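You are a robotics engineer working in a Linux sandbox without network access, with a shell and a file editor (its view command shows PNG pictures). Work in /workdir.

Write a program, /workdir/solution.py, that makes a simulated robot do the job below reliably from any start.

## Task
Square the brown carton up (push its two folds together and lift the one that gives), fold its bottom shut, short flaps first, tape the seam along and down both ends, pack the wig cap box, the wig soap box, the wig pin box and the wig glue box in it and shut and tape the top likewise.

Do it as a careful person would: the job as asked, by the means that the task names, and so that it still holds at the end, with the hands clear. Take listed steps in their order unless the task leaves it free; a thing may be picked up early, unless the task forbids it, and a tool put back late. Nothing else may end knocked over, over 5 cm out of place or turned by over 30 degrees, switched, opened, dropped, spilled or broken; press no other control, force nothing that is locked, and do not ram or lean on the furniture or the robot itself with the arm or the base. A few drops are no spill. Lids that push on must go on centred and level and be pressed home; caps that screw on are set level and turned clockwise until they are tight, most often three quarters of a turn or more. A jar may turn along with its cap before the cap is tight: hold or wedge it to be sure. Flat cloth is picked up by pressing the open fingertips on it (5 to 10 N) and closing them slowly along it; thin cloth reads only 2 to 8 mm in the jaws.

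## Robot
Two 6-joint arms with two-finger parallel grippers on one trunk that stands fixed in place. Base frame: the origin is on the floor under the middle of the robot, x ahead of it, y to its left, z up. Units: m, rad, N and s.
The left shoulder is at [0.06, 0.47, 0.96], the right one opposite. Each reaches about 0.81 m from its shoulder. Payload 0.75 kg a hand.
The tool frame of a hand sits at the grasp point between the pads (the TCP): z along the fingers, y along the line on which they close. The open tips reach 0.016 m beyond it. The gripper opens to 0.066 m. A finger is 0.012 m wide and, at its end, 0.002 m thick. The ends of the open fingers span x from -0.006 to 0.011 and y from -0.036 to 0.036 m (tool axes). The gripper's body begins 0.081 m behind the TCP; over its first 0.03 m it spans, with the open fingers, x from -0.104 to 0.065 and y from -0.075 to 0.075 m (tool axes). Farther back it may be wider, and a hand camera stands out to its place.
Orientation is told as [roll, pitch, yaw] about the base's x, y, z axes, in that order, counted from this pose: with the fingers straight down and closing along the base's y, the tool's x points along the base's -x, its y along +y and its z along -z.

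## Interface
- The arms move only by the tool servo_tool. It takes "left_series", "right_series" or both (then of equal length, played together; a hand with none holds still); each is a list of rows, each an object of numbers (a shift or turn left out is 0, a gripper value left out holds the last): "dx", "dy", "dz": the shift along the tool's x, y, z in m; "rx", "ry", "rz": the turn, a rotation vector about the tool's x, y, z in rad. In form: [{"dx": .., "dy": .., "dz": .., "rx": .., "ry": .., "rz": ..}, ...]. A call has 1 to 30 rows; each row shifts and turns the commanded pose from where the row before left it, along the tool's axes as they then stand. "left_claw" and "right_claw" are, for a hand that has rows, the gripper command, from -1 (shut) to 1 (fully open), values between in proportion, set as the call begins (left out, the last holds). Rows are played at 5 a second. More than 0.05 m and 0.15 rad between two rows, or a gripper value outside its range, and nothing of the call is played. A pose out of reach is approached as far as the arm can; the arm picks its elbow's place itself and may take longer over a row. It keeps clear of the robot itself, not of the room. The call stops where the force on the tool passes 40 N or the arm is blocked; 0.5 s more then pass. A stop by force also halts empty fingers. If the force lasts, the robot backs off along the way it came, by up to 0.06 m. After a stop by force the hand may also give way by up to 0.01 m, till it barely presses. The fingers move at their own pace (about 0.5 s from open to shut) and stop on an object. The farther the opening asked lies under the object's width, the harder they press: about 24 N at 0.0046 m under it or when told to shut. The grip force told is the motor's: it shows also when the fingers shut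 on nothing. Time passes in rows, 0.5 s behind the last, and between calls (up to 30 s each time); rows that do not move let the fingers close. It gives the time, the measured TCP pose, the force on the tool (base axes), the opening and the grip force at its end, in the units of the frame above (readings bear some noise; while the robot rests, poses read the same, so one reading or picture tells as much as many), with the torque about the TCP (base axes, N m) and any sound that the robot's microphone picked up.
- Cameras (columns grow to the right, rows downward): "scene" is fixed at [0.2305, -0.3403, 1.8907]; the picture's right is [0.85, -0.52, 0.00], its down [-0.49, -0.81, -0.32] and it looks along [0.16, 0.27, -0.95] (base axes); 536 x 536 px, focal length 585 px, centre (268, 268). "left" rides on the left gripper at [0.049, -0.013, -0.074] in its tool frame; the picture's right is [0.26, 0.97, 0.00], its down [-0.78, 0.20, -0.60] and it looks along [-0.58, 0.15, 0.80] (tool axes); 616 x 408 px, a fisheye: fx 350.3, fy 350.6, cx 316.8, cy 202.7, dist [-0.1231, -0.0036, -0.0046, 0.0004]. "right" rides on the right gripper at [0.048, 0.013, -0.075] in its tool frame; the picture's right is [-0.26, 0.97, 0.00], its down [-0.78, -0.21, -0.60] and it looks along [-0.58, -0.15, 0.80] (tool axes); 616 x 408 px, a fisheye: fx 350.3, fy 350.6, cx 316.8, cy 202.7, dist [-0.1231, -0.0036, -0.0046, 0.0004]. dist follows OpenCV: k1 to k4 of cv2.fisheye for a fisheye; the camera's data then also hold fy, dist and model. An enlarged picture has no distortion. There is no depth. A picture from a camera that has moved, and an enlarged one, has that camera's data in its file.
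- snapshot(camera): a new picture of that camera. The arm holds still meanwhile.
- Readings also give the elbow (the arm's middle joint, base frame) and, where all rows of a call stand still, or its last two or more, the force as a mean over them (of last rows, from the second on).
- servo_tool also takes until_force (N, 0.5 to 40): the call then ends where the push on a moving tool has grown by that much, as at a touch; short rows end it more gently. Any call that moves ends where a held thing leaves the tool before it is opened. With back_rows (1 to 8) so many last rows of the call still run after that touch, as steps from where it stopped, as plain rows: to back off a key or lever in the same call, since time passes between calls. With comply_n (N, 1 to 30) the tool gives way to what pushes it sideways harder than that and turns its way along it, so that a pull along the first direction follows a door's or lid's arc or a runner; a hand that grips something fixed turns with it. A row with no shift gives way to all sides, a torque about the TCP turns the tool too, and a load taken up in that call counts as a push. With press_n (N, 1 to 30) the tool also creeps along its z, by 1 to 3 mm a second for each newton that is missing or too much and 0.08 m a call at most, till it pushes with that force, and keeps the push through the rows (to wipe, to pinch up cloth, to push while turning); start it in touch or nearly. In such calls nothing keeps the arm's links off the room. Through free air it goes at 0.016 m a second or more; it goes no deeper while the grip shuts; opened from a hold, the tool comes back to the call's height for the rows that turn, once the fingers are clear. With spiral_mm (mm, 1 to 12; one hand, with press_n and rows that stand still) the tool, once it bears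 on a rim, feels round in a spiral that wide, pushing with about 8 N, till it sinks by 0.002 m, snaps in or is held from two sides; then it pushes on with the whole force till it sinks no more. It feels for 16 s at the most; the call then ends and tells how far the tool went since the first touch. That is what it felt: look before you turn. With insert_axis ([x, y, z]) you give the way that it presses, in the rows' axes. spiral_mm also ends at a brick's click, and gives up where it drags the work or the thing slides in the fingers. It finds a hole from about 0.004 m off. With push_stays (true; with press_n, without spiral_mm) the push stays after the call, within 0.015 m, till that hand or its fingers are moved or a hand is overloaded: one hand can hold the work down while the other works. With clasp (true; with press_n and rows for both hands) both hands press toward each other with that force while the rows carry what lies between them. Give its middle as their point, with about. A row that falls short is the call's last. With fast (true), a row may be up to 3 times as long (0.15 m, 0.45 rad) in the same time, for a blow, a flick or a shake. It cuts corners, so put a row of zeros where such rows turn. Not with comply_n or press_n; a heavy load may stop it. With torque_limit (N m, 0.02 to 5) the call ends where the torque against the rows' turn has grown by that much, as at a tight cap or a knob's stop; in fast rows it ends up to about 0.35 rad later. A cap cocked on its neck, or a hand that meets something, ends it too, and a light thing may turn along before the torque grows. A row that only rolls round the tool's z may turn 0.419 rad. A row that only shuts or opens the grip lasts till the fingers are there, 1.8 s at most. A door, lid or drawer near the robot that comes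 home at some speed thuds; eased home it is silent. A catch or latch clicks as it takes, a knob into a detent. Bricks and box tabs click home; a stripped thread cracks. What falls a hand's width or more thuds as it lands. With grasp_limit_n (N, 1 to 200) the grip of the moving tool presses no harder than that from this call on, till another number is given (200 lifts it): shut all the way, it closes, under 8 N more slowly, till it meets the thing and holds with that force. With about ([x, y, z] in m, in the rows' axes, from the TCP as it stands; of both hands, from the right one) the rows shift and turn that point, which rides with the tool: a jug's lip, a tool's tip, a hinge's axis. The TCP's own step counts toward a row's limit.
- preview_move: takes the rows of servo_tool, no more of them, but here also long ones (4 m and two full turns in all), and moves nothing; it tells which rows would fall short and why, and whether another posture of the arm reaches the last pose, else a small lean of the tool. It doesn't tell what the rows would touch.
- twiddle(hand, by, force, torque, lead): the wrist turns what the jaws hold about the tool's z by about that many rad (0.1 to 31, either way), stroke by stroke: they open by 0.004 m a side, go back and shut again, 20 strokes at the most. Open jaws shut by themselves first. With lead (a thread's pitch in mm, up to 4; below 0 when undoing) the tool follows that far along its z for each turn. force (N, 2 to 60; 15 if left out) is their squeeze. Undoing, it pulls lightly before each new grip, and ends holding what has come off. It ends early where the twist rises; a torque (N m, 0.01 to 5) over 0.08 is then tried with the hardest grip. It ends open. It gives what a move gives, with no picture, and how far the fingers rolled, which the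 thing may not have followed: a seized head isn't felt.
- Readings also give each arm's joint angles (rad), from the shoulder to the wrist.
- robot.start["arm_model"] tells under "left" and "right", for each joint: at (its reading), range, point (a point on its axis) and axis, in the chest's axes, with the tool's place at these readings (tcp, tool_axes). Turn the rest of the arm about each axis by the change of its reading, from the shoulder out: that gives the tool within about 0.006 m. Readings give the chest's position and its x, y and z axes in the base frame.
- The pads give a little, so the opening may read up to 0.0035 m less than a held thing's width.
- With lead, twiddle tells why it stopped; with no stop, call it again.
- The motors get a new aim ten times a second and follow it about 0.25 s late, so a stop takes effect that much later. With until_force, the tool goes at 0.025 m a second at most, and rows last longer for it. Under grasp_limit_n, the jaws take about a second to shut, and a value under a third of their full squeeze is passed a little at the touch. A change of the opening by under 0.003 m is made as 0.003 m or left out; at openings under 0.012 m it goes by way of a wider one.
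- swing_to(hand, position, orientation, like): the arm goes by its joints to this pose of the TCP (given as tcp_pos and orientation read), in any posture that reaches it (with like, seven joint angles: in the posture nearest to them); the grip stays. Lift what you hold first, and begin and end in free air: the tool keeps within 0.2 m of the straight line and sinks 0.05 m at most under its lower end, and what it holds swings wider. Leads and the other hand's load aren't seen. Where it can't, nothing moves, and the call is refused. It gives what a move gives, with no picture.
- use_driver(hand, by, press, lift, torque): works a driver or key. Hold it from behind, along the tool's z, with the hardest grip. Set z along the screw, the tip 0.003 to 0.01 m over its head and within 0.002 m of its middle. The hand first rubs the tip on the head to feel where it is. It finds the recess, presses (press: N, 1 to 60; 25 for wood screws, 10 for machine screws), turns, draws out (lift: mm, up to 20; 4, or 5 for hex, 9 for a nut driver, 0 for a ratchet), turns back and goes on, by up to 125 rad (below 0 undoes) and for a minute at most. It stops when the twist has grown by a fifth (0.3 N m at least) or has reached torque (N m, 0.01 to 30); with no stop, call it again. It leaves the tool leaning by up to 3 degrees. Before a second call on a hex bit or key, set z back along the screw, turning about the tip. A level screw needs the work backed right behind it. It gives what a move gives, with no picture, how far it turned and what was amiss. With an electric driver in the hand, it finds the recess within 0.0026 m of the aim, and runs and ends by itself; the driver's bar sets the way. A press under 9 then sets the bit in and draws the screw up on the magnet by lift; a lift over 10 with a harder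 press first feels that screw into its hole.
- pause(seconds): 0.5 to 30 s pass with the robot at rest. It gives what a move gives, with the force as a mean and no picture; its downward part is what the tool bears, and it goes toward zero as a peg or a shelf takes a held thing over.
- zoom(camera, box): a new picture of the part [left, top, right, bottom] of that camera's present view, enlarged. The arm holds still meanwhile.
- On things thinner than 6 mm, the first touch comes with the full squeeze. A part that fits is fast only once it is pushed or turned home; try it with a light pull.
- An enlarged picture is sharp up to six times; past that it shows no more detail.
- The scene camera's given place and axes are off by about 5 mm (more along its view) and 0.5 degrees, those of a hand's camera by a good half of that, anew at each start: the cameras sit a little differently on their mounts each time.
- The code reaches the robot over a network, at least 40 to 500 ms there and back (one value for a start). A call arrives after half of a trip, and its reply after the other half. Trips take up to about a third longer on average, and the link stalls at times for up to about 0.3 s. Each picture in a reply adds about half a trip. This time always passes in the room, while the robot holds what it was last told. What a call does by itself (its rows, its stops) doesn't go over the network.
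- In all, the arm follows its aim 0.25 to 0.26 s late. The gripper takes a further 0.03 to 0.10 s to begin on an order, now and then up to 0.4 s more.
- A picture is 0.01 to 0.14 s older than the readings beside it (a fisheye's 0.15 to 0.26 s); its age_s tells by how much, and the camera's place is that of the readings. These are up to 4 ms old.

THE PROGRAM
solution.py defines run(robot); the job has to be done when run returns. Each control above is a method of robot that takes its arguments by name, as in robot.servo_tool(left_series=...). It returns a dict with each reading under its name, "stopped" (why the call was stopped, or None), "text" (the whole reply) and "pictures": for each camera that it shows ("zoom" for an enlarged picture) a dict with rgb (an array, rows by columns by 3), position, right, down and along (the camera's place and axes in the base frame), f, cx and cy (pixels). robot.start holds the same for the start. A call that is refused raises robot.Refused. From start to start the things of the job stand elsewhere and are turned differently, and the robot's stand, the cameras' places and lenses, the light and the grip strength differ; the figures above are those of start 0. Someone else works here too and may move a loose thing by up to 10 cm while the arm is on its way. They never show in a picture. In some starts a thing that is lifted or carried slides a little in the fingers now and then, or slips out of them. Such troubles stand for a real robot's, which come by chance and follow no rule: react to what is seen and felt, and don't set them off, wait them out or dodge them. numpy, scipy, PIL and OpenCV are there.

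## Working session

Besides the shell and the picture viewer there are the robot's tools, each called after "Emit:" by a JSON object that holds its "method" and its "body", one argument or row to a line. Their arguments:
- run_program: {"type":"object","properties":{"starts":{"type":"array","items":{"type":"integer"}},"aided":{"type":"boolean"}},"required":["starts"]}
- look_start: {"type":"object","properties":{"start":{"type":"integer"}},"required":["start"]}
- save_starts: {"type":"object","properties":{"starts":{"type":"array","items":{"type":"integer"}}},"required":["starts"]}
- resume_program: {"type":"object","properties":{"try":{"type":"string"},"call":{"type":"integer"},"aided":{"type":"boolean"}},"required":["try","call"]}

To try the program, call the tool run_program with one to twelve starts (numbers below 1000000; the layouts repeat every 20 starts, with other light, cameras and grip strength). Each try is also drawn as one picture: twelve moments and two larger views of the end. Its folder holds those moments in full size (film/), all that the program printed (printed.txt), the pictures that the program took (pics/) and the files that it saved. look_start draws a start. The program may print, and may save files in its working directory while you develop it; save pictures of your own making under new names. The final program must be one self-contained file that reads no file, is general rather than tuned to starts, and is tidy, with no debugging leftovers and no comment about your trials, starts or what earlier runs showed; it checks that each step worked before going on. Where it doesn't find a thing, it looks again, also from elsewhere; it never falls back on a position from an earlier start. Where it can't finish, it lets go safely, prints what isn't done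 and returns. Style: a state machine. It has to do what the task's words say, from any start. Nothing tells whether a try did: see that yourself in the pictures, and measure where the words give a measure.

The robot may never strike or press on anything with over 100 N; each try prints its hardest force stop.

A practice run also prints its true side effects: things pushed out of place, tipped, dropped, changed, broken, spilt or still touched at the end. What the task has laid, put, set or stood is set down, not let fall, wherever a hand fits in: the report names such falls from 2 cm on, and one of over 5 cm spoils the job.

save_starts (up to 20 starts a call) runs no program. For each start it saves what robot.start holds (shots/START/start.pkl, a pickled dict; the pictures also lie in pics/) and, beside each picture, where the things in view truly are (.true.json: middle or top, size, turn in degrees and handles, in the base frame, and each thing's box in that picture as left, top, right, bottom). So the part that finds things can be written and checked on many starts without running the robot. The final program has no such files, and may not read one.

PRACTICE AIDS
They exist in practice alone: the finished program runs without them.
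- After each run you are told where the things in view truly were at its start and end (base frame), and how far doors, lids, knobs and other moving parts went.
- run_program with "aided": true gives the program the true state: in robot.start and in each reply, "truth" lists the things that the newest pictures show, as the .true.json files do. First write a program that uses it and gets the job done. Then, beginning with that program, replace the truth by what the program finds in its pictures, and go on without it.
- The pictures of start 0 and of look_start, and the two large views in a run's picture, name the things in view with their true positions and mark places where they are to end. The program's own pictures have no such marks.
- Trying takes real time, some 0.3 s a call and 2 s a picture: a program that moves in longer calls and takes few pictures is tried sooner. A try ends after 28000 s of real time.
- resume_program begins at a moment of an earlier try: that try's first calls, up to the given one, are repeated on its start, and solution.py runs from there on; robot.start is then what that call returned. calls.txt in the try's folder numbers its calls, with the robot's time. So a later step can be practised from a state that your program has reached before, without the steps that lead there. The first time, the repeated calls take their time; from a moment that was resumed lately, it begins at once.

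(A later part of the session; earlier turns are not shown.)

```bash
cd /workdir; cat src/a_base.py src/b_arms.py
```

```text
from collections import Counter

import cv2
import numpy as np
from scipy.optimize import least_squares, minimize
from scipy.spatial.transform import Rotation

X, Y, Z = np.eye(3)
HANDS = ("left", "right")
SIDE = {"left": 1.0, "right": -1.0}
DOWN = np.diag([-1.0, 1.0, -1.0])
SIGNS = np.array([(i, j, k) for i in (-1, 1) for j in (-1, 1) for k in (-1, 1)])
rad = np.radians


# ---------------------------------------------------------------- geometry

def unit(v):
    v = np.asarray(v, float)
    return v / (np.linalg.norm(v, axis=-1, keepdims=True) + 1e-12)


def rot(axis, angle=1.0):
    return cv2.Rodrigues(np.asarray(axis, float) * angle)[0]


def rotvec(R):
    return Rotation.from_matrix(R).as_rotvec()


def pose(p=(0, 0, 0), R=None):
    T = np.eye(4)
    T[:3, 3] = p
    if R is not None:
        T[:3, :3] = R
    return T


def inv(T):
    return pose(-T[:3, :3].T @ T[:3, 3], T[:3, :3].T)


def apply(T, points):
    return np.asarray(points, float) @ T[:3, :3].T + T[:3, 3]


def shifted(T, d):
    return pose(T[:3, 3] + d, T[:3, :3])


def aim(along, closing):
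    """Tool axes with the fingers along one direction, closing as nearly as can be along another."""
    z = unit(along)
    y = unit(closing - z * (z @ closing))
    return np.column_stack([np.cross(y, z), y, z])


def blend(A, B, t):
    turn = rotvec(A[:3, :3].T @ B[:3, :3])
    return pose(A[:3, 3] * (1 - t) + B[:3, 3] * t, A[:3, :3] @ rot(turn, t))


def gap(A, B):
    return np.linalg.norm(A[:3, 3] - B[:3, 3]), np.linalg.norm(rotvec(A[:3, :3].T @ B[:3, :3]))


def wrap(a, period=2 * np.pi):
    return (a + period / 2) % period - period / 2


# ---------------------------------------------------------------- arm kinematics

UPPER, ELBOW_SET, FOREARM, HAND = 0.3, 0.06, 0.3, 0.2
Q_LOW = np.array([-3.05, -1.81, 0.04, -3.05, -1.83, -3.05])
Q_HIGH = np.array([3.05, 1.22, 3.10, 3.05, 2.19, 3.05])
STRETCHED = 0.5


def shoulder(hand):
    return np.array([0.06, 0.47 * SIDE[hand], 0.96])


def forward(hand, q):
    """Tool pose for six joint angles, all counted as on the right arm."""
    base = rot(Z, q[0])
    fore = base @ rot(Y, q[1] + q[2])
    R = fore @ rot(Z, q[3]) @ rot(Y, q[4]) @ rot(Z, q[5])
    elbow = shoulder(hand) + base @ rot(Y, q[1]) @ [ELBOW_SET, 0, UPPER]
    return pose(elbow + FOREARM * fore[:, 2] + HAND * R[:, 2], R)


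def inverse(hand, T, near):
    """Joint angles for a tool pose, in the wrist posture nearest to the given angles."""
    w = T[:3, 3] - HAND * T[:3, 2] - shoulder(hand)
    upper, bend = np.hypot(UPPER, ELBOW_SET), np.arctan2(ELBOW_SET, UPPER)
    elbow = np.arccos(np.clip((w @ w - upper ** 2 - FOREARM ** 2) / (2 * upper * FOREARM), -1, 1))
    lean = np.arctan2(np.hypot(w[0], w[1]), w[2])
    lean -= np.arctan2(FOREARM * np.sin(elbow), upper + FOREARM * np.cos(elbow))
    arm = [np.arctan2(w[1], w[0]), lean - bend, elbow + bend]
    M = (rot(Z, arm[0]) @ rot(Y, arm[1] + arm[2])).T @ T[:3, :3]
    options = []
    for s in (1, -1):
        wrist = [np.arctan2(s * M[1, 2], s * M[0, 2]), s * np.arccos(np.clip(M[2, 2], -1, 1)),
                 np.arctan2(s * M[2, 1], -s * M[2, 0])]
        q = np.array(arm + wrist)
        options.append(near + wrap(q - near))
    return min(options, key=lambda q: np.abs(q - near).sum())


def follow(hand, q, path):
    """The postures that an arm goes through along a path, beginning with the given one."""
    joints = [q]
    for T in path:
        joints.append(inverse(hand, T, joints[-1]))
    return np.array(joints)


def room(q):
    """How far a posture keeps from the ends of the joints and from a stretched elbow."""
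    return min((q - Q_LOW).min(), (Q_HIGH - q).min(), q[2] - STRETCHED)


def read_pose(reply, hand):
    R = Rotation.from_euler("xyz", reply[hand + "_orientation"]).as_matrix() @ DOWN
    return pose(reply[hand + "_tcp_pos"], R)


def read_joints(reply, hand):
    s = -SIDE[hand]
    return np.array(reply[hand + "_joint angles"])[[0, 1, 3, 4, 5, 6]] * [s, 1, 1, s, 1, s]


def rows_for(start, path):
    rows = []
    for T in path:
        step = inv(start) @ T
        values = np.r_[step[:3, 3], rotvec(step[:3, :3])]
        rows.append(dict(zip(("dx", "dy", "dz", "rx", "ry", "rz"), map(float, values))))
        start = T
    return rows


# ---------------------------------------------------------------- motion

STIFFNESS = np.array([140.0, 110.0, 380.0, 60.0, 120.0, 20.0])
JAW = 0.066
TIP = 0.016
TABLE = 0.74


class Trouble(Exception):
    """A step did not work out."""


def yielding(hand, q, T):
    """How far each joint sags under the arm's weight, and how far its friction holds it back."""
    base, top = rot(Z, q[0]), shoulder(hand)
    out = base[:, 0]
    elbow = top + base @ rot(Y, q[1]) @ [ELBOW_SET, 0, UPPER]
    wrist, palm = T[:3, 3] - HAND * T[:3, 2], T[:3, 3] - 0.1 * T[:3, 2]
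    fore = base @ rot(Y, q[1] + q[2])
    droop = np.cross(T[:3, 2], -Z)
    at_shoulder = ((palm - top) + 0.8 * (wrist - top) + 0.9 * (elbow - top)) @ out
    at_elbow = ((palm - elbow) + 0.6 * (wrist - elbow)) @ out
    sag = [0, 1 + 22.5 * at_shoulder, 14 * at_elbow, 6.5 * droop @ fore[:, 2], 4 * droop @ (fore @ rot(Z, q[3]))[:, 1], 0]
    friction = [3, 6.4 + 14.5 * abs(at_shoulder), 4.6 + 7 * abs(at_elbow), 4.5, 4, 3]
    return np.array(sag) / 1000, np.array(friction) / 1000


def torques(hand, q, T, force):
    """The joint torques with which the tool exerts a force."""
    base, top, tip = rot(Z, q[0]), shoulder(hand), T[:3, 3]
    elbow = top + base @ rot(Y, q[1]) @ [ELBOW_SET, 0, UPPER]
    wrist, fore = tip - HAND * T[:3, 2], base @ rot(Y, q[1] + q[2])
    axes = [Z, base[:, 1], base[:, 1], fore[:, 2], (fore @ rot(Z, q[3]))[:, 1], T[:3, 2]]
    return np.array([a @ np.cross(tip - p, force) for a, p in zip(axes, [top, top, elbow, wrist, wrist, wrist])])


class Arm:
    """What was commanded of one arm and where it is; errors holds its joints' offsets and those of its camera's mount."""

    def __init__(self, hand):
        self.hand = hand
        self.errors = np.zeros(12)
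        self.lead = np.zeros(6)
        self.trim = np.zeros(6)
        self.push = np.zeros(3)
        self.sent = self.goal = self.q = None

    def read(self, reply):
        self.motors = inverse(self.hand, read_pose(reply, self.hand), read_joints(reply, self.hand))
        self.joints = self.motors + self.errors[:6]
        self.at = forward(self.hand, self.joints)
        self.width = reply[self.hand + "_grip_width"]
        self.force = np.array(reply[self.hand + "_contact_force"])

    def motors_for(self, q):
        """The angles to ask of the motors so that the joints come to rest at q."""
        return q - self.errors[:6] - yielding(self.hand, q, forward(self.hand, q))[0]

    def command_for(self, T):
        """The pose to ask for so that the arm, held back by its friction, comes to T."""
        q = inverse(self.hand, T, self.q)
        self.friction = yielding(self.hand, q, T)[1]
        self.lead = np.clip(self.lead + 5.0 * (q - self.q), -self.friction, self.friction)
        self.trim *= np.exp(-np.abs(q - self.q).max() / 0.3)
        self.q, self.goal = q, T
        give = torques(self.hand, q, T, self.push) / STIFFNESS
        return forward(self.hand, self.motors_for(q) + give + self.lead + self.trim)

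    def restart(self, sent):
        """Go on from where the arm is, given what it was last commanded."""
        self.sent, self.goal, self.q = sent, self.at, self.joints
        self.lead, self.trim, self.push = np.zeros(6), np.zeros(6), np.zeros(3)

    def yield_to(self, T):
        """Take the pose at which the arm has been stopped for its goal."""
        self.goal, self.q, self.lead = T, inverse(self.hand, T, self.q), np.zeros(6)

    def miss(self):
        return self.at[:3, 3] - self.goal[:3, 3]


class Body:
    """Both arms, moved along paths that are given in the base frame."""

    def __init__(self, robot):
        self.robot = robot
        self.arms = {hand: Arm(hand) for hand in HANDS}
        self.take(robot.start)

    def __getitem__(self, hand):
        return self.arms[hand]

    def take(self, reply):
        self.reply = reply
        for arm in self.arms.values():
            arm.read(reply)
        return reply

    def correct(self, errors):
        """Reckon with these errors of the arms from now on."""
        for hand, arm in self.arms.items():
            arm.errors = errors[hand]
            arm.read(self.reply)
            arm.restart(arm.sent)

    def swing(self, hand, T, like=None):
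        """Go by the joints to a pose; afterwards the commanded pose is known exactly."""
        arm = self[hand]
        q = arm.motors_for(inverse(hand, T, arm.joints if like is None else like))
        sent = forward(hand, q)
        s = -SIDE[hand]
        angles = Rotation.from_matrix(sent[:3, :3] @ DOWN).as_euler("xyz")
        self.take(self.robot.swing_to(hand=hand, position=sent[:3, 3].tolist(), orientation=angles.tolist(),
                                      like=np.insert(q * [s, 1, 1, s, 1, s], 2, 0.0).tolist()))
        arm.restart(sent)
        self.halt_if_stopped([hand])

    def halt_if_stopped(self, hands):
        if self.reply["stopped"]:
            for hand in hands:
                self[hand].restart(forward(hand, self[hand].motors_for(self[hand].joints)))
            raise Trouble("a move was stopped: %s" % self.reply["stopped"])

    def play(self, commands, claws, **options):
        """Send commanded poses as rows, with more rows put in where a step is too long for one."""
        legs = {hand: list(zip([self[hand].sent] + path, path)) for hand, path in commands.items()}
        parts = [int(max(max(d / 0.045, a / 0.14) for d, a in (gap(*leg) for leg in step))) + 1 for step in zip(*legs.values())]
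        commands = {hand: [blend(A, B, (k + 1) / n) for (A, B), n in zip(legs[hand], parts) for k in range(n)] for hand in legs}
        count = sum(parts)
        for first in range(0, count, 30):
            call = dict(options)
            for hand, path in commands.items():
                arm, part = self[hand], path[first:first + 30]
                call[hand + "_series"] = rows_for(arm.sent, part)
                arm.sent = part[-1]
                if hand in claws:
                    call[hand + "_claw"] = float(np.clip(2 * claws[hand] / JAW - 1, -1, 1))
            self.take(self.robot.servo_tool(**call))
            self.halt_if_stopped(commands)

    def move(self, speed=0.12, claws=None, push=None, rows=1, **paths):
        """Run hands through equally many poses, in step with each other.

        push gives the force that a hand is to exert: one for the end of its path, or one for each pose.
        """
        paths = {h: [self[h].goal] + (p if isinstance(p, list) else [p]) for h, p in paths.items()}
        legs = len(next(iter(paths.values()))) - 1
        cost = [max(max(d / (0.2 * speed), a / min(0.1, speed)) for d, a in (gap(p[i], p[i + 1]) for p in paths.values()))
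                for i in range(legs)]
        marks = np.r_[0, np.cumsum(np.array(cost) + 1e-6)]
        for slower in (1, 2, 4):
            shares = np.linspace(0, 1, slower * max(int(np.ceil(marks[-1])), rows) + 1)[1:]
            places = np.interp(shares * marks[-1], marks, np.arange(legs + 1))
            steps = np.minimum(places.astype(int), legs - 1)
            tracks = {h: [blend(p[i], p[i + 1], at - i) for i, at in zip(steps, places)] for h, p in paths.items()}
            joints = np.array([follow(hand, self[hand].q, track) for hand, track in tracks.items()])
            jump = np.abs(np.diff(joints, axis=1)).max()
            if jump < 0.3:
                break
        if jump > 0.45 or min(room(q) for q in joints[:, 1:].reshape(-1, 6)) < 0:
            raise Trouble("an arm can't go through its path")
        commands = {}
        for hand, track in tracks.items():
            arm = self[hand]
            forces = np.vstack([arm.push, (push or {}).get(hand, arm.push)])
            commands[hand] = []
            for at, T in zip(places if len(forces) > 2 else shares, track):
                arm.push = np.array([np.interp(at, np.arange(len(forces)), f) for f in forces.T])
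                commands[hand].append(arm.command_for(T))
        self.play(commands, claws or {})

    def settle(self, *hands, within=0.0015, tries=3):
        """Work off what the free hands still lack of their goals."""
        for _ in range(tries):
            commands = {}
            for hand in hands:
                arm = self[hand]
                if np.linalg.norm(arm.miss()) > within:
                    lack = arm.q - arm.joints
                    turned = (lack * arm.lead < 0) & (np.abs(lack) > 0.002)
                    arm.trim += np.clip(lack, -0.03, 0.03) * np.where(turned, 0.5, 1.0)
                    arm.lead = np.where(turned, np.sign(lack) * arm.friction * 0.8, arm.lead)
                    commands[hand] = [arm.command_for(arm.goal)] * 2
            if not commands:
                return
            self.play(commands, {})

    def land(self, **pushes):
        """Let hands that hover just over something sink onto it under a push alone, and take where they are for their goals."""
        self.move(push=pushes, rows=4, **{hand: self[hand].goal for hand in pushes})
        for hand in pushes:
            arm = self[hand]
            arm.yield_to(shifted(arm.goal, apply(arm.at, TIP * Z) - apply(arm.goal, TIP * Z)))

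    def grip(self, rows=4, limit=None, **widths):
        options = {} if limit is None else {"grasp_limit_n": limit}
        self.play({hand: [self[hand].sent] * rows for hand in widths}, widths, **options)

    def ease(self, *hands):
        """Stop pushing, and take the hands' present poses for their goals."""
        for hand in hands:
            self[hand].yield_to(self[hand].at)
            self[hand].push = max(self[hand].push[2], 0) * Z
        self.play({hand: [self[hand].command_for(self[hand].goal)] * 2 for hand in hands}, {})
```

```bash
cd /workdir; cat src/c_carton.py src/d_plan.py src/e_eyes.py
```

```text
# ---------------------------------------------------------------- the carton

LENGTH, WIDTH, HEIGHT, FLAP, CARD = 0.22, 0.15, 0.101, 0.076, 0.0035
WALLS = ("front", "left", "back", "right")
ENDS = {"lower": -1.0, "upper": 1.0}
FLAPS = [(wall, end) for end in ENDS for wall in WALLS]


class Carton:
    """Pose and shape. Its x runs along the seams to the left, its y from front to back wall, its z along the tube."""

    def __init__(self, T, corner=np.pi / 2, flaps=(0,) * 8):
        self.T, self.corner, self.flaps = T, corner, np.array(flaps, float)

    def at(self, T):
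        return Carton(T, self.corner, self.flaps)

    def heading(self):
        return np.arctan2(self.T[1, 0], self.T[0, 0])

    def stands(self):
        return self.T[2, 2] > 0.9

    def shut(self):
        """Whether the long flaps at the upper end lie flat."""
        return self.flaps[[4, 6]].min() > rad(84)

    def floored(self):
        """Whether the lower end is the closed one."""
        return self.flaps[0] > 1

    def folded(self, walls, angle):
        """The same carton with the upper flaps of some walls at another angle."""
        flaps = self.flaps.copy()
        flaps[[FLAPS.index((wall, "upper")) for wall in walls]] = angle
        return Carton(self.T, self.corner, flaps)

    def flipped(self):
        """The same carton, told with its two ends swapped."""
        return Carton(self.T @ np.diag([1.0, -1, -1, 1]), np.pi - self.corner, self.flaps[[6, 5, 4, 7, 2, 1, 0, 3]])

    def facing(self, heading):
        """The same carton, told with its x within a quarter turn of a heading."""
        if self.T[:3, 0] @ rot(Z, heading)[:, 0] > 0:
            return self
        return Carton(self.T @ np.diag([-1.0, -1, 1, 1]), self.corner, self.flaps[[2, 3, 0, 1, 6, 7, 4, 5]])

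    def panels(self):
        """By name: a frame at the middle (x along the hinge, z out of the carton) and the half sizes."""
        slant = np.array([-np.cos(self.corner), np.sin(self.corner), 0])
        found = {}
        for wall, along, middle, size, half in (("front", X, -slant * WIDTH / 2, LENGTH, HEIGHT / 2),
                                                ("left", slant, X * LENGTH / 2, WIDTH, HEIGHT / 2 - CARD),
                                                ("back", -X, slant * WIDTH / 2, LENGTH, HEIGHT / 2),
                                                ("right", -slant, -X * LENGTH / 2, WIDTH, HEIGHT / 2 - CARD)):
            out = np.array([along[1], -along[0], 0])
            middle = middle + out * CARD / 2
            found[wall] = self.T @ pose(middle, np.array([along, Z, out]).T), np.array([size / 2, half, CARD / 2])
            for end, s in ENDS.items():
                angle = self.flaps[FLAPS.index((wall, end))]
                reach = s * Z * np.cos(angle) - out * np.sin(angle)
                axes = np.array([s * along, reach, out * np.cos(angle) + s * Z * np.sin(angle)]).T
                found[wall, end] = (self.T @ pose(middle + s * half * Z + reach * FLAP / 2, axes),
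                                    np.array([size / 2 - 0.001, FLAP / 2, CARD / 2]))
        return found

    def blocks(self, but=()):
        return [panel for name, panel in self.panels().items() if name not in but]

    def corners(self):
        return np.concatenate([apply(T, SIGNS * half) for T, half in self.blocks()])

    def on_table(self, R, place, lift=0.0):
        """The same carton turned to these axes, its middle over a place and its lowest edge on the table."""
        low = self.at(pose(R=R)).corners()[:, 2].min()
        return self.at(pose([place[0], place[1], TABLE + lift - low], R))

    def on_flap(self, wall, r, off=0.0):
        """A point on the outside of an upper flap, this far from the middle of its hinge."""
        return apply(self.panels()[wall, "upper"][0], [0, r - FLAP / 2, CARD / 2 + off])




# ---------------------------------------------------------------- keeping clear

def hand_balls(hand, width):
    """The hand as balls (x, y, z, radius) in its tool frame; the fingertips come first."""
    balls = []
    for back in (3, 11, 20, 30, 42, 55, 68, 80):
        radius, half = min(2.5 + 0.1 * back, 9), min(5.3 + 0.27 * back, 27)
        across = 500 * width + min(1 + 0.44 * back, 27) - radius
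        balls += [(x * (half - radius), s * across, back, radius) for s in (-1, 1) for x in (-1, 1)]
    balls += [(x, y, 102, 13) for x in (-8, 8) for y in np.linspace(-63, 63, 8)]
    balls += [(52, -13 * SIDE[hand], 95, 16), (34, -13 * SIDE[hand], 108, 12), (-42, 0, 140, 15)]
    balls += [(x, y, back, 16) for x in (-70, -90) for y in (-10, 10) for back in (133, 146)]
    balls += [(0, 0, back, 32) for back in (132, 160, 188, 216)]
    return np.array(balls) * [0.001, 0.001, -0.001, 0.001] + [0, 0, TIP, 0]


FINGERTIPS = 16


def arm_balls(hand, q, T, shape):
    """Centres and radii of hand and forearm for a row of postures."""
    lean = q[:, 1] + q[:, 2]
    fore = np.stack([np.cos(q[:, 0]) * np.sin(lean), np.sin(q[:, 0]) * np.sin(lean), np.cos(lean)], -1)
    wrist = T[:, :3, 3] - HAND * T[:, :3, 2]
    links = wrist[:, None] - fore[:, None] * np.linspace(0.04, FOREARM, 6)[:, None]
    centres = np.einsum("nij,bj->nbi", T[:, :3, :3], shape[:, :3]) + T[:, None, :3, 3]
    return np.concatenate([centres, links], 1), np.r_[shape[:, 3], np.full(6, 0.035)]


def distances(points, blocks):
    """How far each point lies from the nearest of some blocks, given as (frame, half sizes)."""
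    if not blocks:
        return np.full(points.shape[:-1], np.inf)
    frames, halves = np.array([b[0] for b in blocks]), np.array([b[1] for b in blocks])
    axes = frames[:, :3, :3].transpose(1, 0, 2).reshape(3, -1)
    origins = np.einsum("mi,mij->mj", frames[:, :3, 3], frames[:, :3, :3])
    beyond = np.abs((points @ axes).reshape(*points.shape[:-1], -1, 3) - origins) - halves
    return (np.linalg.norm(np.maximum(beyond, 0), axis=-1) + np.minimum(beyond.max(-1), 0)).min(-1)


def block(low, high):
    low, high = np.array(low, float), np.array(high, float)
    return pose((low + high) / 2), (high - low) / 2


TRUNK = [block((-0.4, -0.7, 0.3), (0.16, 0.7, 0.89))]
TABLE_TOP = block((-1, -2, 0), (2, 2, TABLE))


def postures(hand, T):
    """Joint angles for a row of poses: with the wrist bent one way, and bent the other."""
    w = T[:, :3, 3] - HAND * T[:, :3, 2] - shoulder(hand)
    upper, bend = np.hypot(UPPER, ELBOW_SET), np.arctan2(ELBOW_SET, UPPER)
    cosine = ((w * w).sum(1) - upper ** 2 - FOREARM ** 2) / (2 * upper * FOREARM)
    elbow = np.arccos(np.clip(cosine, -1, 1))
    lean = np.arctan2(np.hypot(w[:, 0], w[:, 1]), w[:, 2])
    lean -= np.arctan2(FOREARM * np.sin(elbow), upper + FOREARM * np.cos(elbow))
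    arm = [np.arctan2(w[:, 1], w[:, 0]), lean - bend, elbow + bend - np.maximum(cosine - 1, 0)]
    fore = Rotation.from_euler("ZY", np.column_stack([arm[0], lean + elbow])).as_matrix()
    M = fore.transpose(0, 2, 1) @ T[:, :3, :3]
    return [np.column_stack(arm + [np.arctan2(s * M[:, 1, 2], s * M[:, 0, 2]), s * np.arccos(np.clip(M[:, 2, 2], -1, 1)),
                                   np.arctan2(s * M[:, 2, 1], -s * M[:, 2, 0])]) for s in (1, -1)]


def strain(q):
    """A cost for a row of postures; from 100 on they can't be gone through."""
    ends = np.minimum(q - Q_LOW, Q_HIGH - q).min()
    elbow, wrist = q[:, 2].min() - STRETCHED, np.abs(q[:, 4]).min()
    jump = np.abs(np.diff(q, axis=0)).max() if len(q) > 1 else 0
    lack = max(0.08 - ends, 0.04 - elbow, 0.15 - wrist, jump - 1.2)
    return (100 + 100 * lack if lack > 0 else 0) + sum(
        weight * max(0, 1 - value / ample) ** 2 for weight, value, ample in ((4, ends, 0.5), (6, elbow, 0.6), (5, wrist, 0.6)))


def dense(path, step=0.02, turn=0.15):
    """A path with poses filled in, and for each of them the number of the nearest given pose."""
    poses, numbers = [path[0]], [0]
    for i, (A, B) in enumerate(zip(path, path[1:])):
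        far, angle = gap(A, B)
        count = int(max(far / step, angle / turn)) + 1
        poses += [blend(A, B, (k + 1) / count) for k in range(count)]
        numbers += [i + round((k + 1) / count) for k in range(count)]
    return np.array(poses), np.array(numbers)


def arm_blocks(hand, q, width):
    """An arm as blocks, for the other one to keep clear of."""
    T = forward(hand, q)
    parts = [((0, 0, 17), (11, 500 * width + 10, 18)), ((0, 0, 62), (26, 500 * width + 26, 27)), ((0, 0, 102), (21, 76, 13)),
             ((45, -13 * SIDE[hand], 100), (22, 16, 20)), ((-68, 0, 139), (38, 26, 22)), ((0, 0, 180), (32, 32, 68))]
    blocks = [(T @ pose(np.array(at) * [0.001, 0.001, -0.001] + TIP * Z), np.array(half) / 1000) for at, half in parts]
    fore = rot(Z, q[0]) @ rot(Y, q[1] + q[2])
    return blocks + [(pose(T[:3, 3] - HAND * T[:3, 2] - fore[:, 2] * FOREARM / 2, fore), np.array([0.035, 0.035, 0.18]))]


def gaps(hand, q, T, shape, blocks, skip=0):
    """The least gap between the arm and the blocks in each of some postures."""
    centres, radii = arm_balls(hand, q, T, shape)
    return (distances(centres[:, skip:], blocks) - radii[skip:]).min(1)


def tight(room_left, ample):
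    return 8 * max(0, 1 - room_left / ample) ** 2


class Way:
    """A path for one hand, with the joint angles that go with it and its cost."""

    def __init__(self, hand, key, path, q, cost):
        self.hand, self.key, self.path, self.q, self.cost = hand, key, path, q, cost
        self.gap = self.graze = np.inf


def choose(hand, options, shape, fixed, scenes=None, near=None, ample=0.02):
    """The best of some paths, given as (key, cost, poses).

    scenes gives, for a key, two lists of blocks for each pose: those to keep clear of, and those that the fingertips work on.
    """
    ways = []
    for key, cost, path in options:
        for q in postures(hand, np.array(path)):
            away = 0 if near is None else 0.2 * np.abs(q[0] - near)[3:].sum()
            ways.append(Way(hand, key, path, q, cost + strain(q) + away))
    ways.sort(key=lambda way: way.cost)
    best = None
    for way in ways:
        if best is not None and way.cost >= best.cost:
            break
        T, bare = np.array(way.path), way.cost
        way.gap = min(gaps(hand, way.q, T, shape, fixed).min(), gaps(hand, way.q, T, shape, [TABLE_TOP], 2 * FINGERTIPS).min())
        way.cost = bare + tight(way.gap, ample)
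        for i, (avoided, touched) in list(enumerate(scenes(way.key) if scenes else []))[::-1]:
            if best is not None and way.cost >= best.cost:
                break
            way.gap = min(way.gap, gaps(hand, way.q[i:i + 1], T[i:i + 1], shape, avoided)[0])
            way.graze = min(way.graze, gaps(hand, way.q[i:i + 1], T[i:i + 1], shape, touched, FINGERTIPS)[0])
            way.cost = bare + tight(way.gap, ample) + tight(way.graze + 0.004, 0.012) / 2
        if best is None or way.cost < best.cost:
            best = way
    return best


def detours(hand, start, goal, shape, blocks):
    """Ways from one posture to another: straight away, a swing by the joints, and straight in; the best first."""
    def straight(q, rise, inward):
        T = forward(hand, q)
        back = unit((shoulder(hand) - T[:3, 3]) * [1, 1, 0])
        if rise + inward == 0:
            return 0, q
        poses = dense([T, shifted(T, rise * Z + inward * back)])[0]
        Q = follow(hand, q, poses[1:])
        clear = gaps(hand, Q, poses, shape, blocks)
        stuck = min(room(p) for p in Q[1:]) < 0.02 or np.abs(np.diff(Q, axis=0)).max() > 0.4
        return 0.6 + 4 * (rise + inward) + 100 * stuck + 3 * tight(clear[1:].min() + 0.002 - min(clear[0], 0), min(max(clear[0], 0.004), 0.02)), Q[-1]

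    def swung(*through):
        cost = 0
        for a, b in zip(through, through[1:]):
            Q = np.linspace(a, b, int(np.abs(b - a).max() / 0.08) + 2)
            T = np.array([forward(hand, q) for q in Q])
            chord = np.linspace(T[0, :3, 3], T[-1, :3, 3], len(T))
            strays = np.linalg.norm(T[:, :3, 3] - chord, axis=1).max() > 0.18 or T[:, 2, 3].min() < chord[:, 2].min() - 0.04
            cost += 0.5 + 50 * strays + 3 * tight(gaps(hand, Q, T, shape, blocks).min(), 0.045)
        return cost

    steps = ((0, 0), (0.04, 0), (0.08, 0.03), (0.14, 0.08), (0.2, 0.12), (0.03, 0.08), (0.08, 0.16), (0.3, 0.15))
    outs, ins = ([straight(q, *step) for step in steps] for q in (start, goal))
    found = []
    for cost, a, b in sorted(((c + d, a, b) for c, a in outs for d, b in ins), key=lambda way: way[0]):
        if found and cost + 0.5 > min(way[0] for way in found) + 0.5:
            break
        found.append((cost + swung(a, b), [a, b]))
        if found[-1][0] > cost + 2:
            middle = np.r_[0.6 * (a[0] + b[0]) / 2, -0.5, 1.7, (a[3:] + b[3:]) / 2]
            found.append((cost + swung(a, middle, b), [a, middle, b]))
    return sorted(found, key=lambda way: way[0])




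# ---------------------------------------------------------------- pictures

FINGER = np.array([(-6, -1, -2), (6, -1, -2), (6, 3, -2), (-6, 3, -2), (-24, 5, 72), (24, 5, 72), (24, 30, 58), (20, 42, 80),
                   (-30, 9, 100), (-20, 50, 100)]) / 1000


class View:
    """A picture from a hand's camera, whose axes are the picture's right, its down and the line of sight."""

    def __init__(self, picture, arm, gains, hidden):
        self.rgb, self.gains, self.hidden = picture["rgb"], gains, hidden
        self.hand, self.motors, self.width = arm.hand, arm.motors, arm.width
        axes = Rotation.from_matrix(np.column_stack([picture[name] for name in ("right", "down", "along")])).as_matrix()
        self.mount = inv(forward(arm.hand, arm.motors)) @ pose(picture["position"], axes)
        self.focal = np.array([picture["f"], picture.get("fy", picture["f"])])
        self.centre = np.array([picture["cx"], picture["cy"]]) - 0.5
        self.angles = np.linspace(0, 1.25, 500)
        self.radii = self.angles * (1 + sum(k * self.angles ** (2 * i + 2) for i, k in enumerate(picture["dist"])))
        self.errors, self.T = arm.errors, self.placed(arm.errors)

    def placed(self, errors):
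        return forward(self.hand, self.motors + errors[:6]) @ pose(errors[6:9], rot(errors[9:])) @ self.mount

    def pixels(self, points):
        """Column and row at which points show; far outside of the picture for those behind the camera."""
        local = (points - self.T[:3, 3]) @ self.T[:3, :3]
        aside = np.hypot(local[..., 0], local[..., 1]) + 1e-12
        radius = np.interp(np.arctan2(aside, local[..., 2]), self.angles, self.radii, right=2.0)
        return self.centre + self.focal * local[..., :2] * (radius / aside)[..., None]

    def rays(self, pixels):
        """The directions of pixels, in the camera's axes."""
        plane = (pixels - self.centre) / self.focal
        radius = np.linalg.norm(plane, axis=-1, keepdims=True) + 1e-12
        angle = np.interp(radius, self.radii, self.angles)
        return np.concatenate([plane / radius * np.sin(angle), np.cos(angle)], -1)

    def outline(self, points):
        """Pixels all round the outline of a convex solid; none if it reaches too far behind the camera."""
        rays = unit(points - self.T[:3, 3])
        local = rays @ aim(rays.mean(0), self.T[:3, 1])
        if rays.mean(0) @ self.T[:3, 2] < 0.2 or local[:, 2].min() < 0.1:
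            return np.zeros((0, 2))
        hull = rays[cv2.convexHull((local[:, :2] / local[:, 2:]).astype(np.float32), returnPoints=False)[:, 0]]
        hull = np.r_[hull, hull[:1]]
        along = np.r_[0, np.cumsum(np.linalg.norm(np.diff(hull, axis=0), axis=1))]
        steps = np.linspace(0, along[-1], 241)
        return self.pixels(self.T[:3, 3] + np.column_stack([np.interp(steps, along, side) for side in hull.T]))

    def free(self):
        """Which pixels show the room, hidden neither by the hand's own fingers nor by the blocks given as hidden."""
        mask = np.zeros(self.rgb.shape[:2], np.uint8)
        cv2.circle(mask, self.centre.astype(int), int(0.89 * self.focal[0]), 1, -1)
        tool = forward(self.hand, self.motors + self.errors[:6])
        fingers = [apply(tool, (FINGER + self.width / 2 * Y) * [1, side, -1] + TIP * Z) for side in (1, -1)]
        for solid in fingers + [apply(T, SIGNS * half) for T, half in self.hidden]:
            ring = self.outline(solid)
            if len(ring):
                cv2.fillPoly(mask, [ring.astype(np.int32)], 0)
        return cv2.erode(mask, disc(3))


WOOD = np.float32([205, 162, 114])


def blur(picture, sigma):
    return cv2.GaussianBlur(picture, (0, 0), sigma)


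def disc(radius):
    return cv2.getStructuringElement(cv2.MORPH_ELLIPSE, (2 * radius + 1,) * 2)


def white_balance(views):
    """The gains that give the wood in some pictures of the table its usual colour."""
    pixels = np.concatenate([view.rgb[view.free() > 0][::16] for view in views]).astype(np.float32)
    red, green, blue = pixels.T
    return WOOD / np.median(pixels[(red > 110) & (red < 240) & (red > 1.1 * green) & (green > 1.22 * blue)], 0)


def read_out(picture, pixels):
    """A picture's values at a two-dimensional array of places; zero outside of it."""
    return cv2.remap(picture, pixels.astype(np.float32), None, cv2.INTER_LINEAR)


# ---------------------------------------------------------------- finding the arms' own errors

USUAL_ERRORS = np.r_[rad([0.8, 0.6, 0.8, 2.5, 2.5, 3]), [0.003] * 3, [0.004] * 3]


def marks(view):
    """Distinct spots of a picture: their pixels, and descriptions to know them again by."""
    grey = cv2.resize(cv2.cvtColor(view.rgb, cv2.COLOR_RGB2GRAY), None, fx=2, fy=2, interpolation=cv2.INTER_CUBIC)
    spots, looks = cv2.SIFT_create(2000, contrastThreshold=0.02).detectAndCompute(grey, None)
    return np.array([spot.pt for spot in spots]) / 2 - 0.375, np.sqrt(looks / (looks.sum(1, keepdims=True) + 1e-6))


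class Sightings:
    """Spots that show in two of some views, each with the numbers of these views and its rays from them."""

    def __init__(self, views, most=70):
        found, rows = [marks(view) for view in views], []
        for a, b in zip(*np.triu_indices(len(views), 1)):
            likeness = found[a][1] @ found[b][1].T
            best = likeness.argmax(1)
            second, first = np.partition(likeness, -2, axis=1)[:, -2:].T
            sure = (1 - first < 0.6 * (1 - second)) & (likeness.argmax(0)[best] == np.arange(len(best)))
            here, there = found[a][0][sure], found[b][0][best[sure]]
            picks = np.random.default_rng(0).permutation(np.flatnonzero(np.linalg.norm(here - there, axis=1) > 4))[:most]
            rows.append(np.c_[np.tile([a, b], (len(picks), 1)), views[a].rays(here[picks]), views[b].rays(there[picks])])
        rows = np.concatenate(rows)
        self.views, self.pairs, self.rays = views, rows[:, :2].astype(int), rows[:, 2:].reshape(-1, 2, 3)

    def lines(self, errors):
        cameras = np.array([view.placed(errors[view.hand]) for view in self.views])[self.pairs]
        return cameras[..., :3, 3], np.einsum("npij,npj->npi", cameras[..., :3, :3], self.rays)

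    def misses(self, errors):
        """The angle by which the two rays of each spot pass each other."""
        origins, rays = self.lines(errors)
        base = unit(origins[:, 1] - origins[:, 0])
        spread = (np.cross(rays, base[:, None]) ** 2).sum((1, 2))
        return (np.cross(rays[:, 0], rays[:, 1]) * base).sum(1) / np.sqrt(spread + 1e-4)

    def fit(self):
        """The errors of the arms that make the rays meet, and how many pairs of rays then do."""
        def named(values):
            return dict(zip(HANDS, values.reshape(2, -1) * USUAL_ERRORS))

        def cost(values, scale):
            miss = self.misses(named(values)) / scale
            return np.r_[0.5 * np.sign(miss) * np.sqrt(np.log1p(miss ** 2)), values]

        values = np.zeros(2 * len(USUAL_ERRORS))
        for scale in (0.03, 0.008, 0.002, 0.001):
            values = least_squares(cost, values, args=(scale,), max_nfev=12).x
        return named(values), int((np.abs(self.misses(named(values))) < 0.002).sum())

    def points(self, errors):
        """Where the spots are, as far as their rays meet at a good angle."""
        origins, rays = self.lines(errors)
        normal = np.cross(rays[:, 0], rays[:, 1])
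        far = (np.cross(origins[:, 1] - origins[:, 0], rays[:, 1]) * normal).sum(1) / (normal ** 2).sum(1)
        good = (np.abs(self.misses(errors)) < 0.002) & (np.linalg.norm(normal, axis=1) > 0.15) & (far > 0.1)
        return (origins[:, 0] + far[:, None] * rays[:, 0])[good]
```

```bash
cd /workdir; cat src/f_edges.py src/g_colours.py src/m_hands.py
```

```text
# ---------------------------------------------------------------- fitting outlines to the edges in pictures

DIRECTIONS = 12
COARSE, MIDDLING, FINE = 4.5, 2.2, 1.0


class Edges:
    """How much more clearly than its neighbourhood each pixel of a view lies on an edge, by direction and coarseness."""

    def __init__(self, view):
        self.view = view
        picture = blur(np.log(view.rgb.astype(np.float32) + 15), 0.8)
        across, down = (cv2.Sobel(picture, -1, *order, scale=0.125) for order in ((1, 0), (0, 1)))
        free = view.free() > 0
        u, v = np.mgrid[-9:10, -9:10][::-1]
        self.maps = {size: [] for size in (COARSE, MIDDLING, FINE)}
        for angle in np.arange(DIRECTIONS) * np.pi / DIRECTIONS:
            c, s = float(np.cos(angle)), float(np.sin(angle))
            stroke = np.exp(-((u * c + v * s) / 4.0) ** 2 / 2 - ((v * c - u * s) / 0.5) ** 2 / 2).astype(np.float32)
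            slope = cv2.filter2D(down * c - across * s, -1, stroke / stroke.sum())
            sharp = np.sqrt(((slope - 0.8 * blur(slope, 2.5)) ** 2).mean(2))
            clear = sharp ** 2 / (sharp ** 2 + 0.012 ** 2) * free
            for size, maps in self.maps.items():
                maps.append((blur(clear, 0.7 * size) - blur(clear, 3 * size) / np.maximum(blur(free.astype(np.float32), 3 * size), 0.2)) * free)
        self.maps = {size: np.pad(np.array(maps), ((0, 0), (1, 1), (1, 1))) for size, maps in self.maps.items()}

    def support(self, points, steps, size, shifts):
        """The length in pixels of some short pieces of outline, and how much of it lies on edges for each shift.

        Pieces that cover each other count once.
        """
        middle, ahead = self.view.pixels(np.array([points, points + steps / 2])).astype(np.float32)
        length, way = 2 * np.linalg.norm(ahead - middle, axis=1), unit(ahead - middle).astype(np.float32)
        normal = way[:, ::-1] * np.float32([-1, 1])
        along, aside = (np.abs(axis @ middle.T - (axis * middle).sum(1, keepdims=True)) for axis in (way, normal))
        shared = np.clip((length + length[:, None]) / 2 - along, 0, np.minimum(length, length[:, None]))
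        covered = (shared * np.clip(1.3 - aside / (2.5 * size), 0, 1) * (np.abs(way @ way.T) > 0.96)).sum(1)
        length = length ** 2 / (covered + 1e-6)
        maps = self.maps[size]
        at = np.clip(self.view.pixels(points + shifts[:, None]) + 1, 0, np.array(maps.shape[:0:-1]) - 1)
        at[..., 1] += np.round(np.arctan2(way[:, 1], way[:, 0]) / np.pi * DIRECTIONS) % DIRECTIONS * maps.shape[1]
        return length.sum(), read_out(maps.reshape(-1, maps.shape[2]), at) @ length


def rims(blocks, eye, step=0.016):
    """The edges of flat blocks that face an eye, in short pieces: their middles, and the vectors along them."""
    points, steps = [], []
    for T, half in blocks:
        local = (eye - T[:3, 3]) @ T[:3, :3]
        face = np.sign(local[2]) * half[2] * T[:3, 2]
        for along, aside in ((0, 1), (1, 0)):
            count = int(2 * half[along] / step) + 1
            run = np.outer((2 * np.arange(count) + 1) / count - 1, half[along] * T[:3, along]) + T[:3, 3]
            side = np.sign(local[aside]) * half[aside] * T[:3, aside]
            lines = [face + side, face - side] + [side - face] * bool(abs(local[aside]) > half[aside])
            points += [run + line for line in lines]
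            steps.append(np.tile(2 * half[along] / count * T[:3, along], (len(lines) * count, 1)))
    return np.concatenate(points), np.concatenate(steps)


def in_sight(points, eye, blocks):
    """Which points no flat block hides from an eye."""
    frames, halves = np.array([inv(T) for T, _ in blocks]), np.array([half for _, half in blocks])
    near = np.einsum("mij,nj->nmi", frames[:, :3, :3], points) + frames[:, :3, 3]
    way = np.einsum("mij,nj->nmi", frames[:, :3, :3], unit(eye - points))
    far = -near[..., 2] / (way[..., 2] + 1e-9)
    within = (np.abs(near + far[..., None] * way)[..., :2] < halves[:, :2] + 0.0012).all(-1)
    return ~(within & (far > 0.0005)).any(1)


def outline_support(edges, blocks, size, shifts=np.zeros((1, 3))):
    """The length in sight of the blocks' outlines in some views, and how much of it lies on edges for each shift."""
    total, found = 0.0, np.zeros(len(shifts))
    for picture in edges:
        points, steps = rims(blocks, picture.view.T[:3, 3])
        seen = in_sight(points, picture.view.T[:3, 3], blocks)
        length, support = picture.support(points[seen], steps[seen], size, shifts)
        total, found = total + length, found + support
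    return total, found


def climb(score, values, steps, rounds=3):
    """The values near the given ones that score best, found by trying steps that get smaller."""
    values, best = np.array(values, float), score(values)
    for scale in 0.5 ** np.arange(rounds):
        for _ in range(6):
            before = best
            for step in np.diag(steps * scale)[np.flatnonzero(steps)]:
                for trial in (values + step, values - step):
                    gained = score(trial)
                    if gained > best:
                        values, best = trial, gained
                        break
            if best == before:
                break
    return values, best


def grid(reach, step):
    run = np.arange(-round(reach / step), round(reach / step) + 1) * step
    return np.array([(x, y, 0) for x in run for y in run])


def fit_carton(edges, guess, reach, turn):
    """The carton that fits some views best and rests on the table as a guess does, with its score."""
    def made(values):
        x, y, heading, corner = values[:4]
        return Carton(guess.T, corner, np.r_[guess.flaps[:4], values[4:]]).on_table(rot(Z, heading) @ guess.T[:3, :3], (x, y))

    def score(size):
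        def scored(values):
            length, support = outline_support(edges, made(values).blocks(), size)
            return support[0] - 0.03 * length - 20 * np.abs(values - start)[3:].sum()
        return scored

    start = np.r_[guess.T[:2, 3], 0, guess.corner, guess.flaps[4:]]
    shifts, tops = grid(reach, 0.005), []
    for heading in np.linspace(-turn, turn, 2 * round(turn / rad(3)) + 1):
        values = start + heading * np.eye(8)[2]
        support = outline_support(edges, made(values).blocks(), COARSE, shifts)[1]
        tops.append((support.max(), values + np.r_[shifts[support.argmax(), :2], np.zeros(6)]))
    steps = np.r_[0.003, 0.003, rad(2), rad(2) * (guess.corner > rad(5) and not guess.floored()), np.zeros(4)]
    values = max(tops, key=lambda top: top[0])[1]
    skews = np.outer((-5, 0, 5) if steps[3] else (0,), steps * np.eye(8)[3])
    values = max((climb(score(MIDDLING), values + skew, steps, 1) for skew in skews), key=lambda fit: fit[1])[0]
    for flap, most in ((4, 90), (6, 90), (5, 114), (7, 114)):
        if guess.stands() and not guess.shut() and (most == 90 or values[[4, 6]].min() < rad(35)):
            angles = np.outer(rad(np.arange(most, -55, -4)) - values[flap], np.eye(8)[flap])
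            values, steps[flap] = max(values + angles, key=score(MIDDLING)), rad(3)
    if values[[4, 6]].min() > rad(66):
        values[[4, 6]], steps[4:] = np.pi / 2, 0
    values, best = climb(score(FINE), climb(score(MIDDLING), values, steps, 1)[0], 0.6 * steps, 2)
    return made(values), best


def clearness(edges, carton):
    """How clearly a carton's outline shows in some views."""
    length, support = outline_support(edges, carton.blocks(), FINE)
    return support[0] / (length + 100)


# ---------------------------------------------------------------- finding things by their colours

GUN = "red tape gun"
BOXES = {"wig cap box": (0.1, 0.052, 0.034), "wig soap box": (0.085, 0.055, 0.032),
         "wig pin box": (0.075, 0.045, 0.028), "wig glue box": (0.09, 0.036, 0.03)}
TRAY_FLOOR = TABLE + 0.004
HALVES = {GUN: np.array([0.1535, 0.0625, 0.029]), **{name: np.array(size) / 2 for name, size in BOXES.items()}}
HANDLE = np.concatenate([SIGNS * half for half in ((60, 7, 13), (57, 10, 13), (57, 7, 16))]) / 1000 + [-0.0935, -0.0175, 0]
HUB = np.array([(37 + 37 * np.cos(a), 9 + 37 * np.sin(a), 27) for a in np.arange(20) * np.pi / 10]) / 1000


def over(value, softness=0.05):
    return np.clip(value / softness + 0.5, 0, 1)


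class Colours:
    """How far each pixel of a view shows wood or card, the robot, tape, or the colour that marks one of the things."""

    def __init__(self, view):
        self.view, self.free = view, view.free().astype(np.float32)
        raw = blur(view.rgb.astype(np.float32), 0.7)
        red, green, blue = (np.log(raw * view.gains + 6) - np.log(WOOD + 6)).transpose(2, 0, 1)
        red = np.where(raw[..., 0] > 245, np.maximum(red, green), red)
        r, b = red - green, blue - green
        lit = over(raw.max(2) - 30, 15) * self.free
        self.marks = {name: lit * mark for name, mark in zip([GUN, *BOXES], (
            over(r - 0.25) * over(b + 0.15) * over(0.75 * r - b),
            over(r - 0.08) * over(b - 0.18) * over(b - 0.75 * r) * over(r + 0.28 - b),
            over(-0.38 - r) * over(b - 0.05) * over(raw.max(2) - 70, 20),
            over(r + 0.15) * over(b - 0.55) * over(b - r - 0.33),
            over(-0.25 - b) * over(-0.18 * b - r)))}
        self.orange = lit * over(-0.2 - b) * (1 - self.marks["wig glue box"])
        self.plain = lit * over(0.12 - np.abs(r)) * over(0.17 - np.abs(b))
        self.dark = np.maximum(1 - lit, over(100 - raw.max(2), 30) * over(b - 0.12) * (1 - sum(self.marks.values()).clip(0, 1)))
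        self.glare = over(raw[..., 0] - 238, 12) * over(raw[..., 1] - 222, 12)

    def weights(self, name):
        """How much each pixel speaks for lying within the outline of a thing."""
        own = self.marks[name]
        if name == GUN:
            return (own - 0.6 * (1 - own) * (1 - self.dark) * (1 - self.orange)).astype(np.float32)
        others = (sum(self.marks.values()) - own).clip(0, 1)
        return (0.6 * own + (1 - self.dark) * (1 - self.glare * (1 - own)) * (0.4 - 1.1 * self.plain - 0.7 * others)).astype(np.float32)


class Cover:
    """Sums of a view's weights within outlines."""

    def __init__(self, picture, name):
        self.view = picture.view
        self.sums = np.pad(np.cumsum(np.dstack([picture.weights(name), picture.free]), 1), ((0, 0), (1, 0), (0, 0)))

    def within(self, points):
        """The sum within the outline of a convex solid, and the number of its pixels."""
        ring = self.view.outline(points)
        if not len(ring):
            return np.zeros(2)
        ring = np.clip(ring + [0.5, 0], 0, np.array(self.sums.shape[1::-1]) - 1)
        total = np.diff(ring[:, 1]) @ read_out(self.sums, (ring[None, 1:] + ring[None, :-1]) / 2)[0]
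        return total * np.sign(np.diff(ring[:, 1]) @ (ring[1:, 0] + ring[:-1, 0]))


def solids(name, T, half, eye):
    """The convex parts of a thing that show its colour to an eye."""
    if name != GUN:
        return [apply(T, SIGNS * half)]
    return [apply(T, part) for part in [HANDLE] + [HUB] * bool((eye - apply(T, HUB[0])) @ T[:3, 2] > 0)]


def covered(covers, name, T, half):
    """The weights within a thing's outlines in some views, and the number of these pixels."""
    return sum((cover.within(part) for cover in covers for part in solids(name, T, half, cover.view.T[:3, 3])), np.zeros(2))


def plan_places(z, step):
    x, y = np.meshgrid(np.arange(0.12, 0.9, step), np.arange(-0.7, 0.8, step), indexing="ij")
    return np.stack([x, y, np.full(x.shape, z)], -1)


def spot_thing(colours, name, half, foot, taken, step=0.004):
    """Where a thing that rests at some height roughly is, going by a plan of its colour outside of some blocks."""
    places = plan_places(foot + 2 * half[2], step)
    votes = seen = 0
    for picture in colours:
        view = picture.view
        weight = ((view.T[2, 3] - TABLE) / ((places - view.T[:3, 3]) ** 2).sum(-1)) ** 2
        mark, shown = read_out(np.dstack([picture.marks[name], 1 - picture.dark]).astype(np.float32), view.pixels(places)).transpose(2, 0, 1)
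        votes, seen = votes + weight * mark, seen + weight * shown
    plan, found = (votes / (seen + 1) * (distances(places, taken) > 0.01)).astype(np.float32), []
    for heading in rad(np.arange(0, 360 if name == GUN else 180, 10)):
        shape = np.zeros((81, 81), np.float32)
        for part in solids(name, pose(R=rot(Z, heading)), half, Z):
            cv2.fillConvexPoly(shape, cv2.convexHull(np.round(part[:, 1::-1] / step + 40).astype(np.int32)), 1)
        match = cv2.filter2D(plan, -1, shape / shape.sum())
        found.append((match.max(), pose(places.reshape(-1, 3)[match.argmax()] - half[2] * Z, rot(Z, heading))))
    return max(found, key=lambda top: top[0])[1]


def fit_thing(colours, name, half, guess):
    """The pose near a guess, at its height, in which a thing fits some views best, and how well it does."""
    covers = [Cover(picture, name) for picture in colours]

    def made(values):
        return pose(guess[:3, 3] + [values[0], values[1], 0], rot(Z, values[2]) @ guess[:3, :3])

    def score(values):
        return covered(covers, name, made(values), half)[0]

    covers = [cover for cover in covers if covered([cover], name, guess, half)[1] > 100]
    tries = sorted((shift + turn * Z for shift in grid(0.03, 0.015) for turn in rad([0] if name == GUN else range(-60, 91, 30))), key=score)
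    T = made(max((climb(score, values, np.array([0.008, 0.008, rad(8)]), 5) for values in tries[-3:]), key=lambda fit: fit[1])[0])
    weight, pixels = covered(covers, name, T, half)
    return T, weight / (pixels + 300)


# ---------------------------------------------------------------- the work place

TRAYS = ("order tray", "gun tray")
GUN_PARTS = (((37, 9, 0), 0, (54, 23, 29)), ((37, 9, 0), 45, (54, 23, 29)), ((37, 9, 0), 90, (54, 23, 29)), ((37, 9, 0), 135, (54, 23, 29)),
             ((-80, -17.5, 0), 0, (74, 11, 17)), ((115, -40, 0), 0, (39, 23, 29)))
NO_LOAD = np.zeros((0, 4))


def parts(name, T, half):
    if name != GUN:
        return [(T, half)]
    return [(T @ pose(np.array(at) / 1000, rot(Z, rad(turn))), np.array(size) / 1000) for at, turn, size in GUN_PARTS]


def tip_pose(tip, R, edge=0.0):
    """The tool pose that puts the middle of the fingertips, or an edge of them, at a point."""
    return pose(tip - R @ [edge, 0, TIP], R)


def other(hand):
    return HANDS[hand == "left"]


class Bench:
    """The robot with what it knows of the things round it; maybe lists other ways in which the carton may now be."""

    def __init__(self, robot):
        self.robot, self.body = robot, Body(robot)
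        self.things, self.carton, self.maybe, self.fumbled = {}, None, [], set()
        self.loads = {hand: NO_LOAD for hand in HANDS}

    def shape(self, hand, width=None):
        return np.r_[hand_balls(hand, self.body[hand].width if width is None else width), self.loads[hand]]

    def fixed(self, but=()):
        """The trunk and the known things, as blocks."""
        return TRUNK + [part for name, thing in self.things.items() if name not in but for part in parts(name, *thing)]

    def arm(self, hand):
        """An arm with what it holds, as blocks."""
        arm = self.body[hand]
        return arm_blocks(hand, arm.joints, arm.width) + [(arm.at @ pose(ball[:3]), np.full(3, 0.85 * ball[3])) for ball in self.loads[hand]]

    def holds(self, hand):
        return len(self.loads[hand]) > 0

    def obstacles(self, hand):
        return self.fixed() + self.arm(other(hand)) + (self.carton.blocks() if self.carton else [])

    def free_place(self, place, heading):
        """The place nearest to a wanted one, to its left or right, where the standing carton keeps off the trays."""
        rim = np.array([(x * (LENGTH / 2 + CARD), y * (WIDTH / 2 + CARD), 0) for x in np.linspace(-1, 1, 21) for y in np.linspace(-1, 1, 15)])
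        trays = [self.things[name] for name in TRAYS]
        for aside in sorted(np.arange(-0.1, 0.16, 0.004), key=abs):
            if distances(rim @ rot(Z, heading).T + [place[0], place[1] + aside, TABLE + 0.005], trays).min() > 0.012:
                return np.array([place[0], place[1] + aside])
        raise Trouble("there is no room for the carton between the trays")

    def travel(self, hand, q, width=None):
        """Bring a hand to a posture, round all that is known to be in the way."""
        arm = self.body[hand]
        shape = self.shape(hand, max(arm.width, width or 0))
        claws = {} if width is None else {hand: width}
        start = arm.q
        if np.abs(q - start).max() < 0.06:
            return self.body.move(0.15, claws, **{hand: forward(hand, q)})
        for cost, through in detours(hand, start, q, shape, self.obstacles(hand) + [TABLE_TOP])[:3]:
            self.note("travel", hand, round(cost, 1), len(through))
            if cost > 30:
                break
            try:
                if through[0] is not start:
                    self.body.move(0.2, **{hand: forward(hand, through[0])})
                for posture in through[1:]:
                    self.body.swing(hand, forward(hand, posture), posture)
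            except self.robot.Refused:
                self.note("refused")
                start = arm.q
                continue
            if through[-1] is not q or claws:
                self.body.move(0.15, claws, **{hand: forward(hand, q)})
            return
        raise Trouble("the %s hand finds no free way" % hand)

    def enter(self, way, width=None):
        """Bring a hand to the beginning of a way."""
        self.note(way.hand, way.key, "cost %.1f gap %.0f graze %.0f" % (way.cost, way.gap * 1000, way.graze * 1000), way.q[0].round(2), way.q[-1].round(2))
        if way.cost > 100:
            raise Trouble("the %s hand can't get at its work" % way.hand)
        self.travel(way.hand, way.q[0], width)

    def draw_back(self, hand):
        """Draw a hand out of what it is at: back along its fingers, or as nearly so as the arm can."""
        arm = self.body[hand]
        back = -arm.goal[:3, 2]
        for way in (0.05 * back + 0.02 * Z, 0.06 * Z, 0.04 * unit(shoulder(hand) - arm.goal[:3, 3]) + 0.03 * Z):
            poses = dense([arm.goal, shifted(arm.goal, way)])[0]
            joints = follow(hand, arm.q, poses[1:])
            if min(room(q) for q in joints[1:]) > 0.02 and gaps(hand, joints, poses, self.shape(hand), TRUNK).min() > 0.01:
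                return self.body.move(0.08, **{hand: poses[-1]})
```

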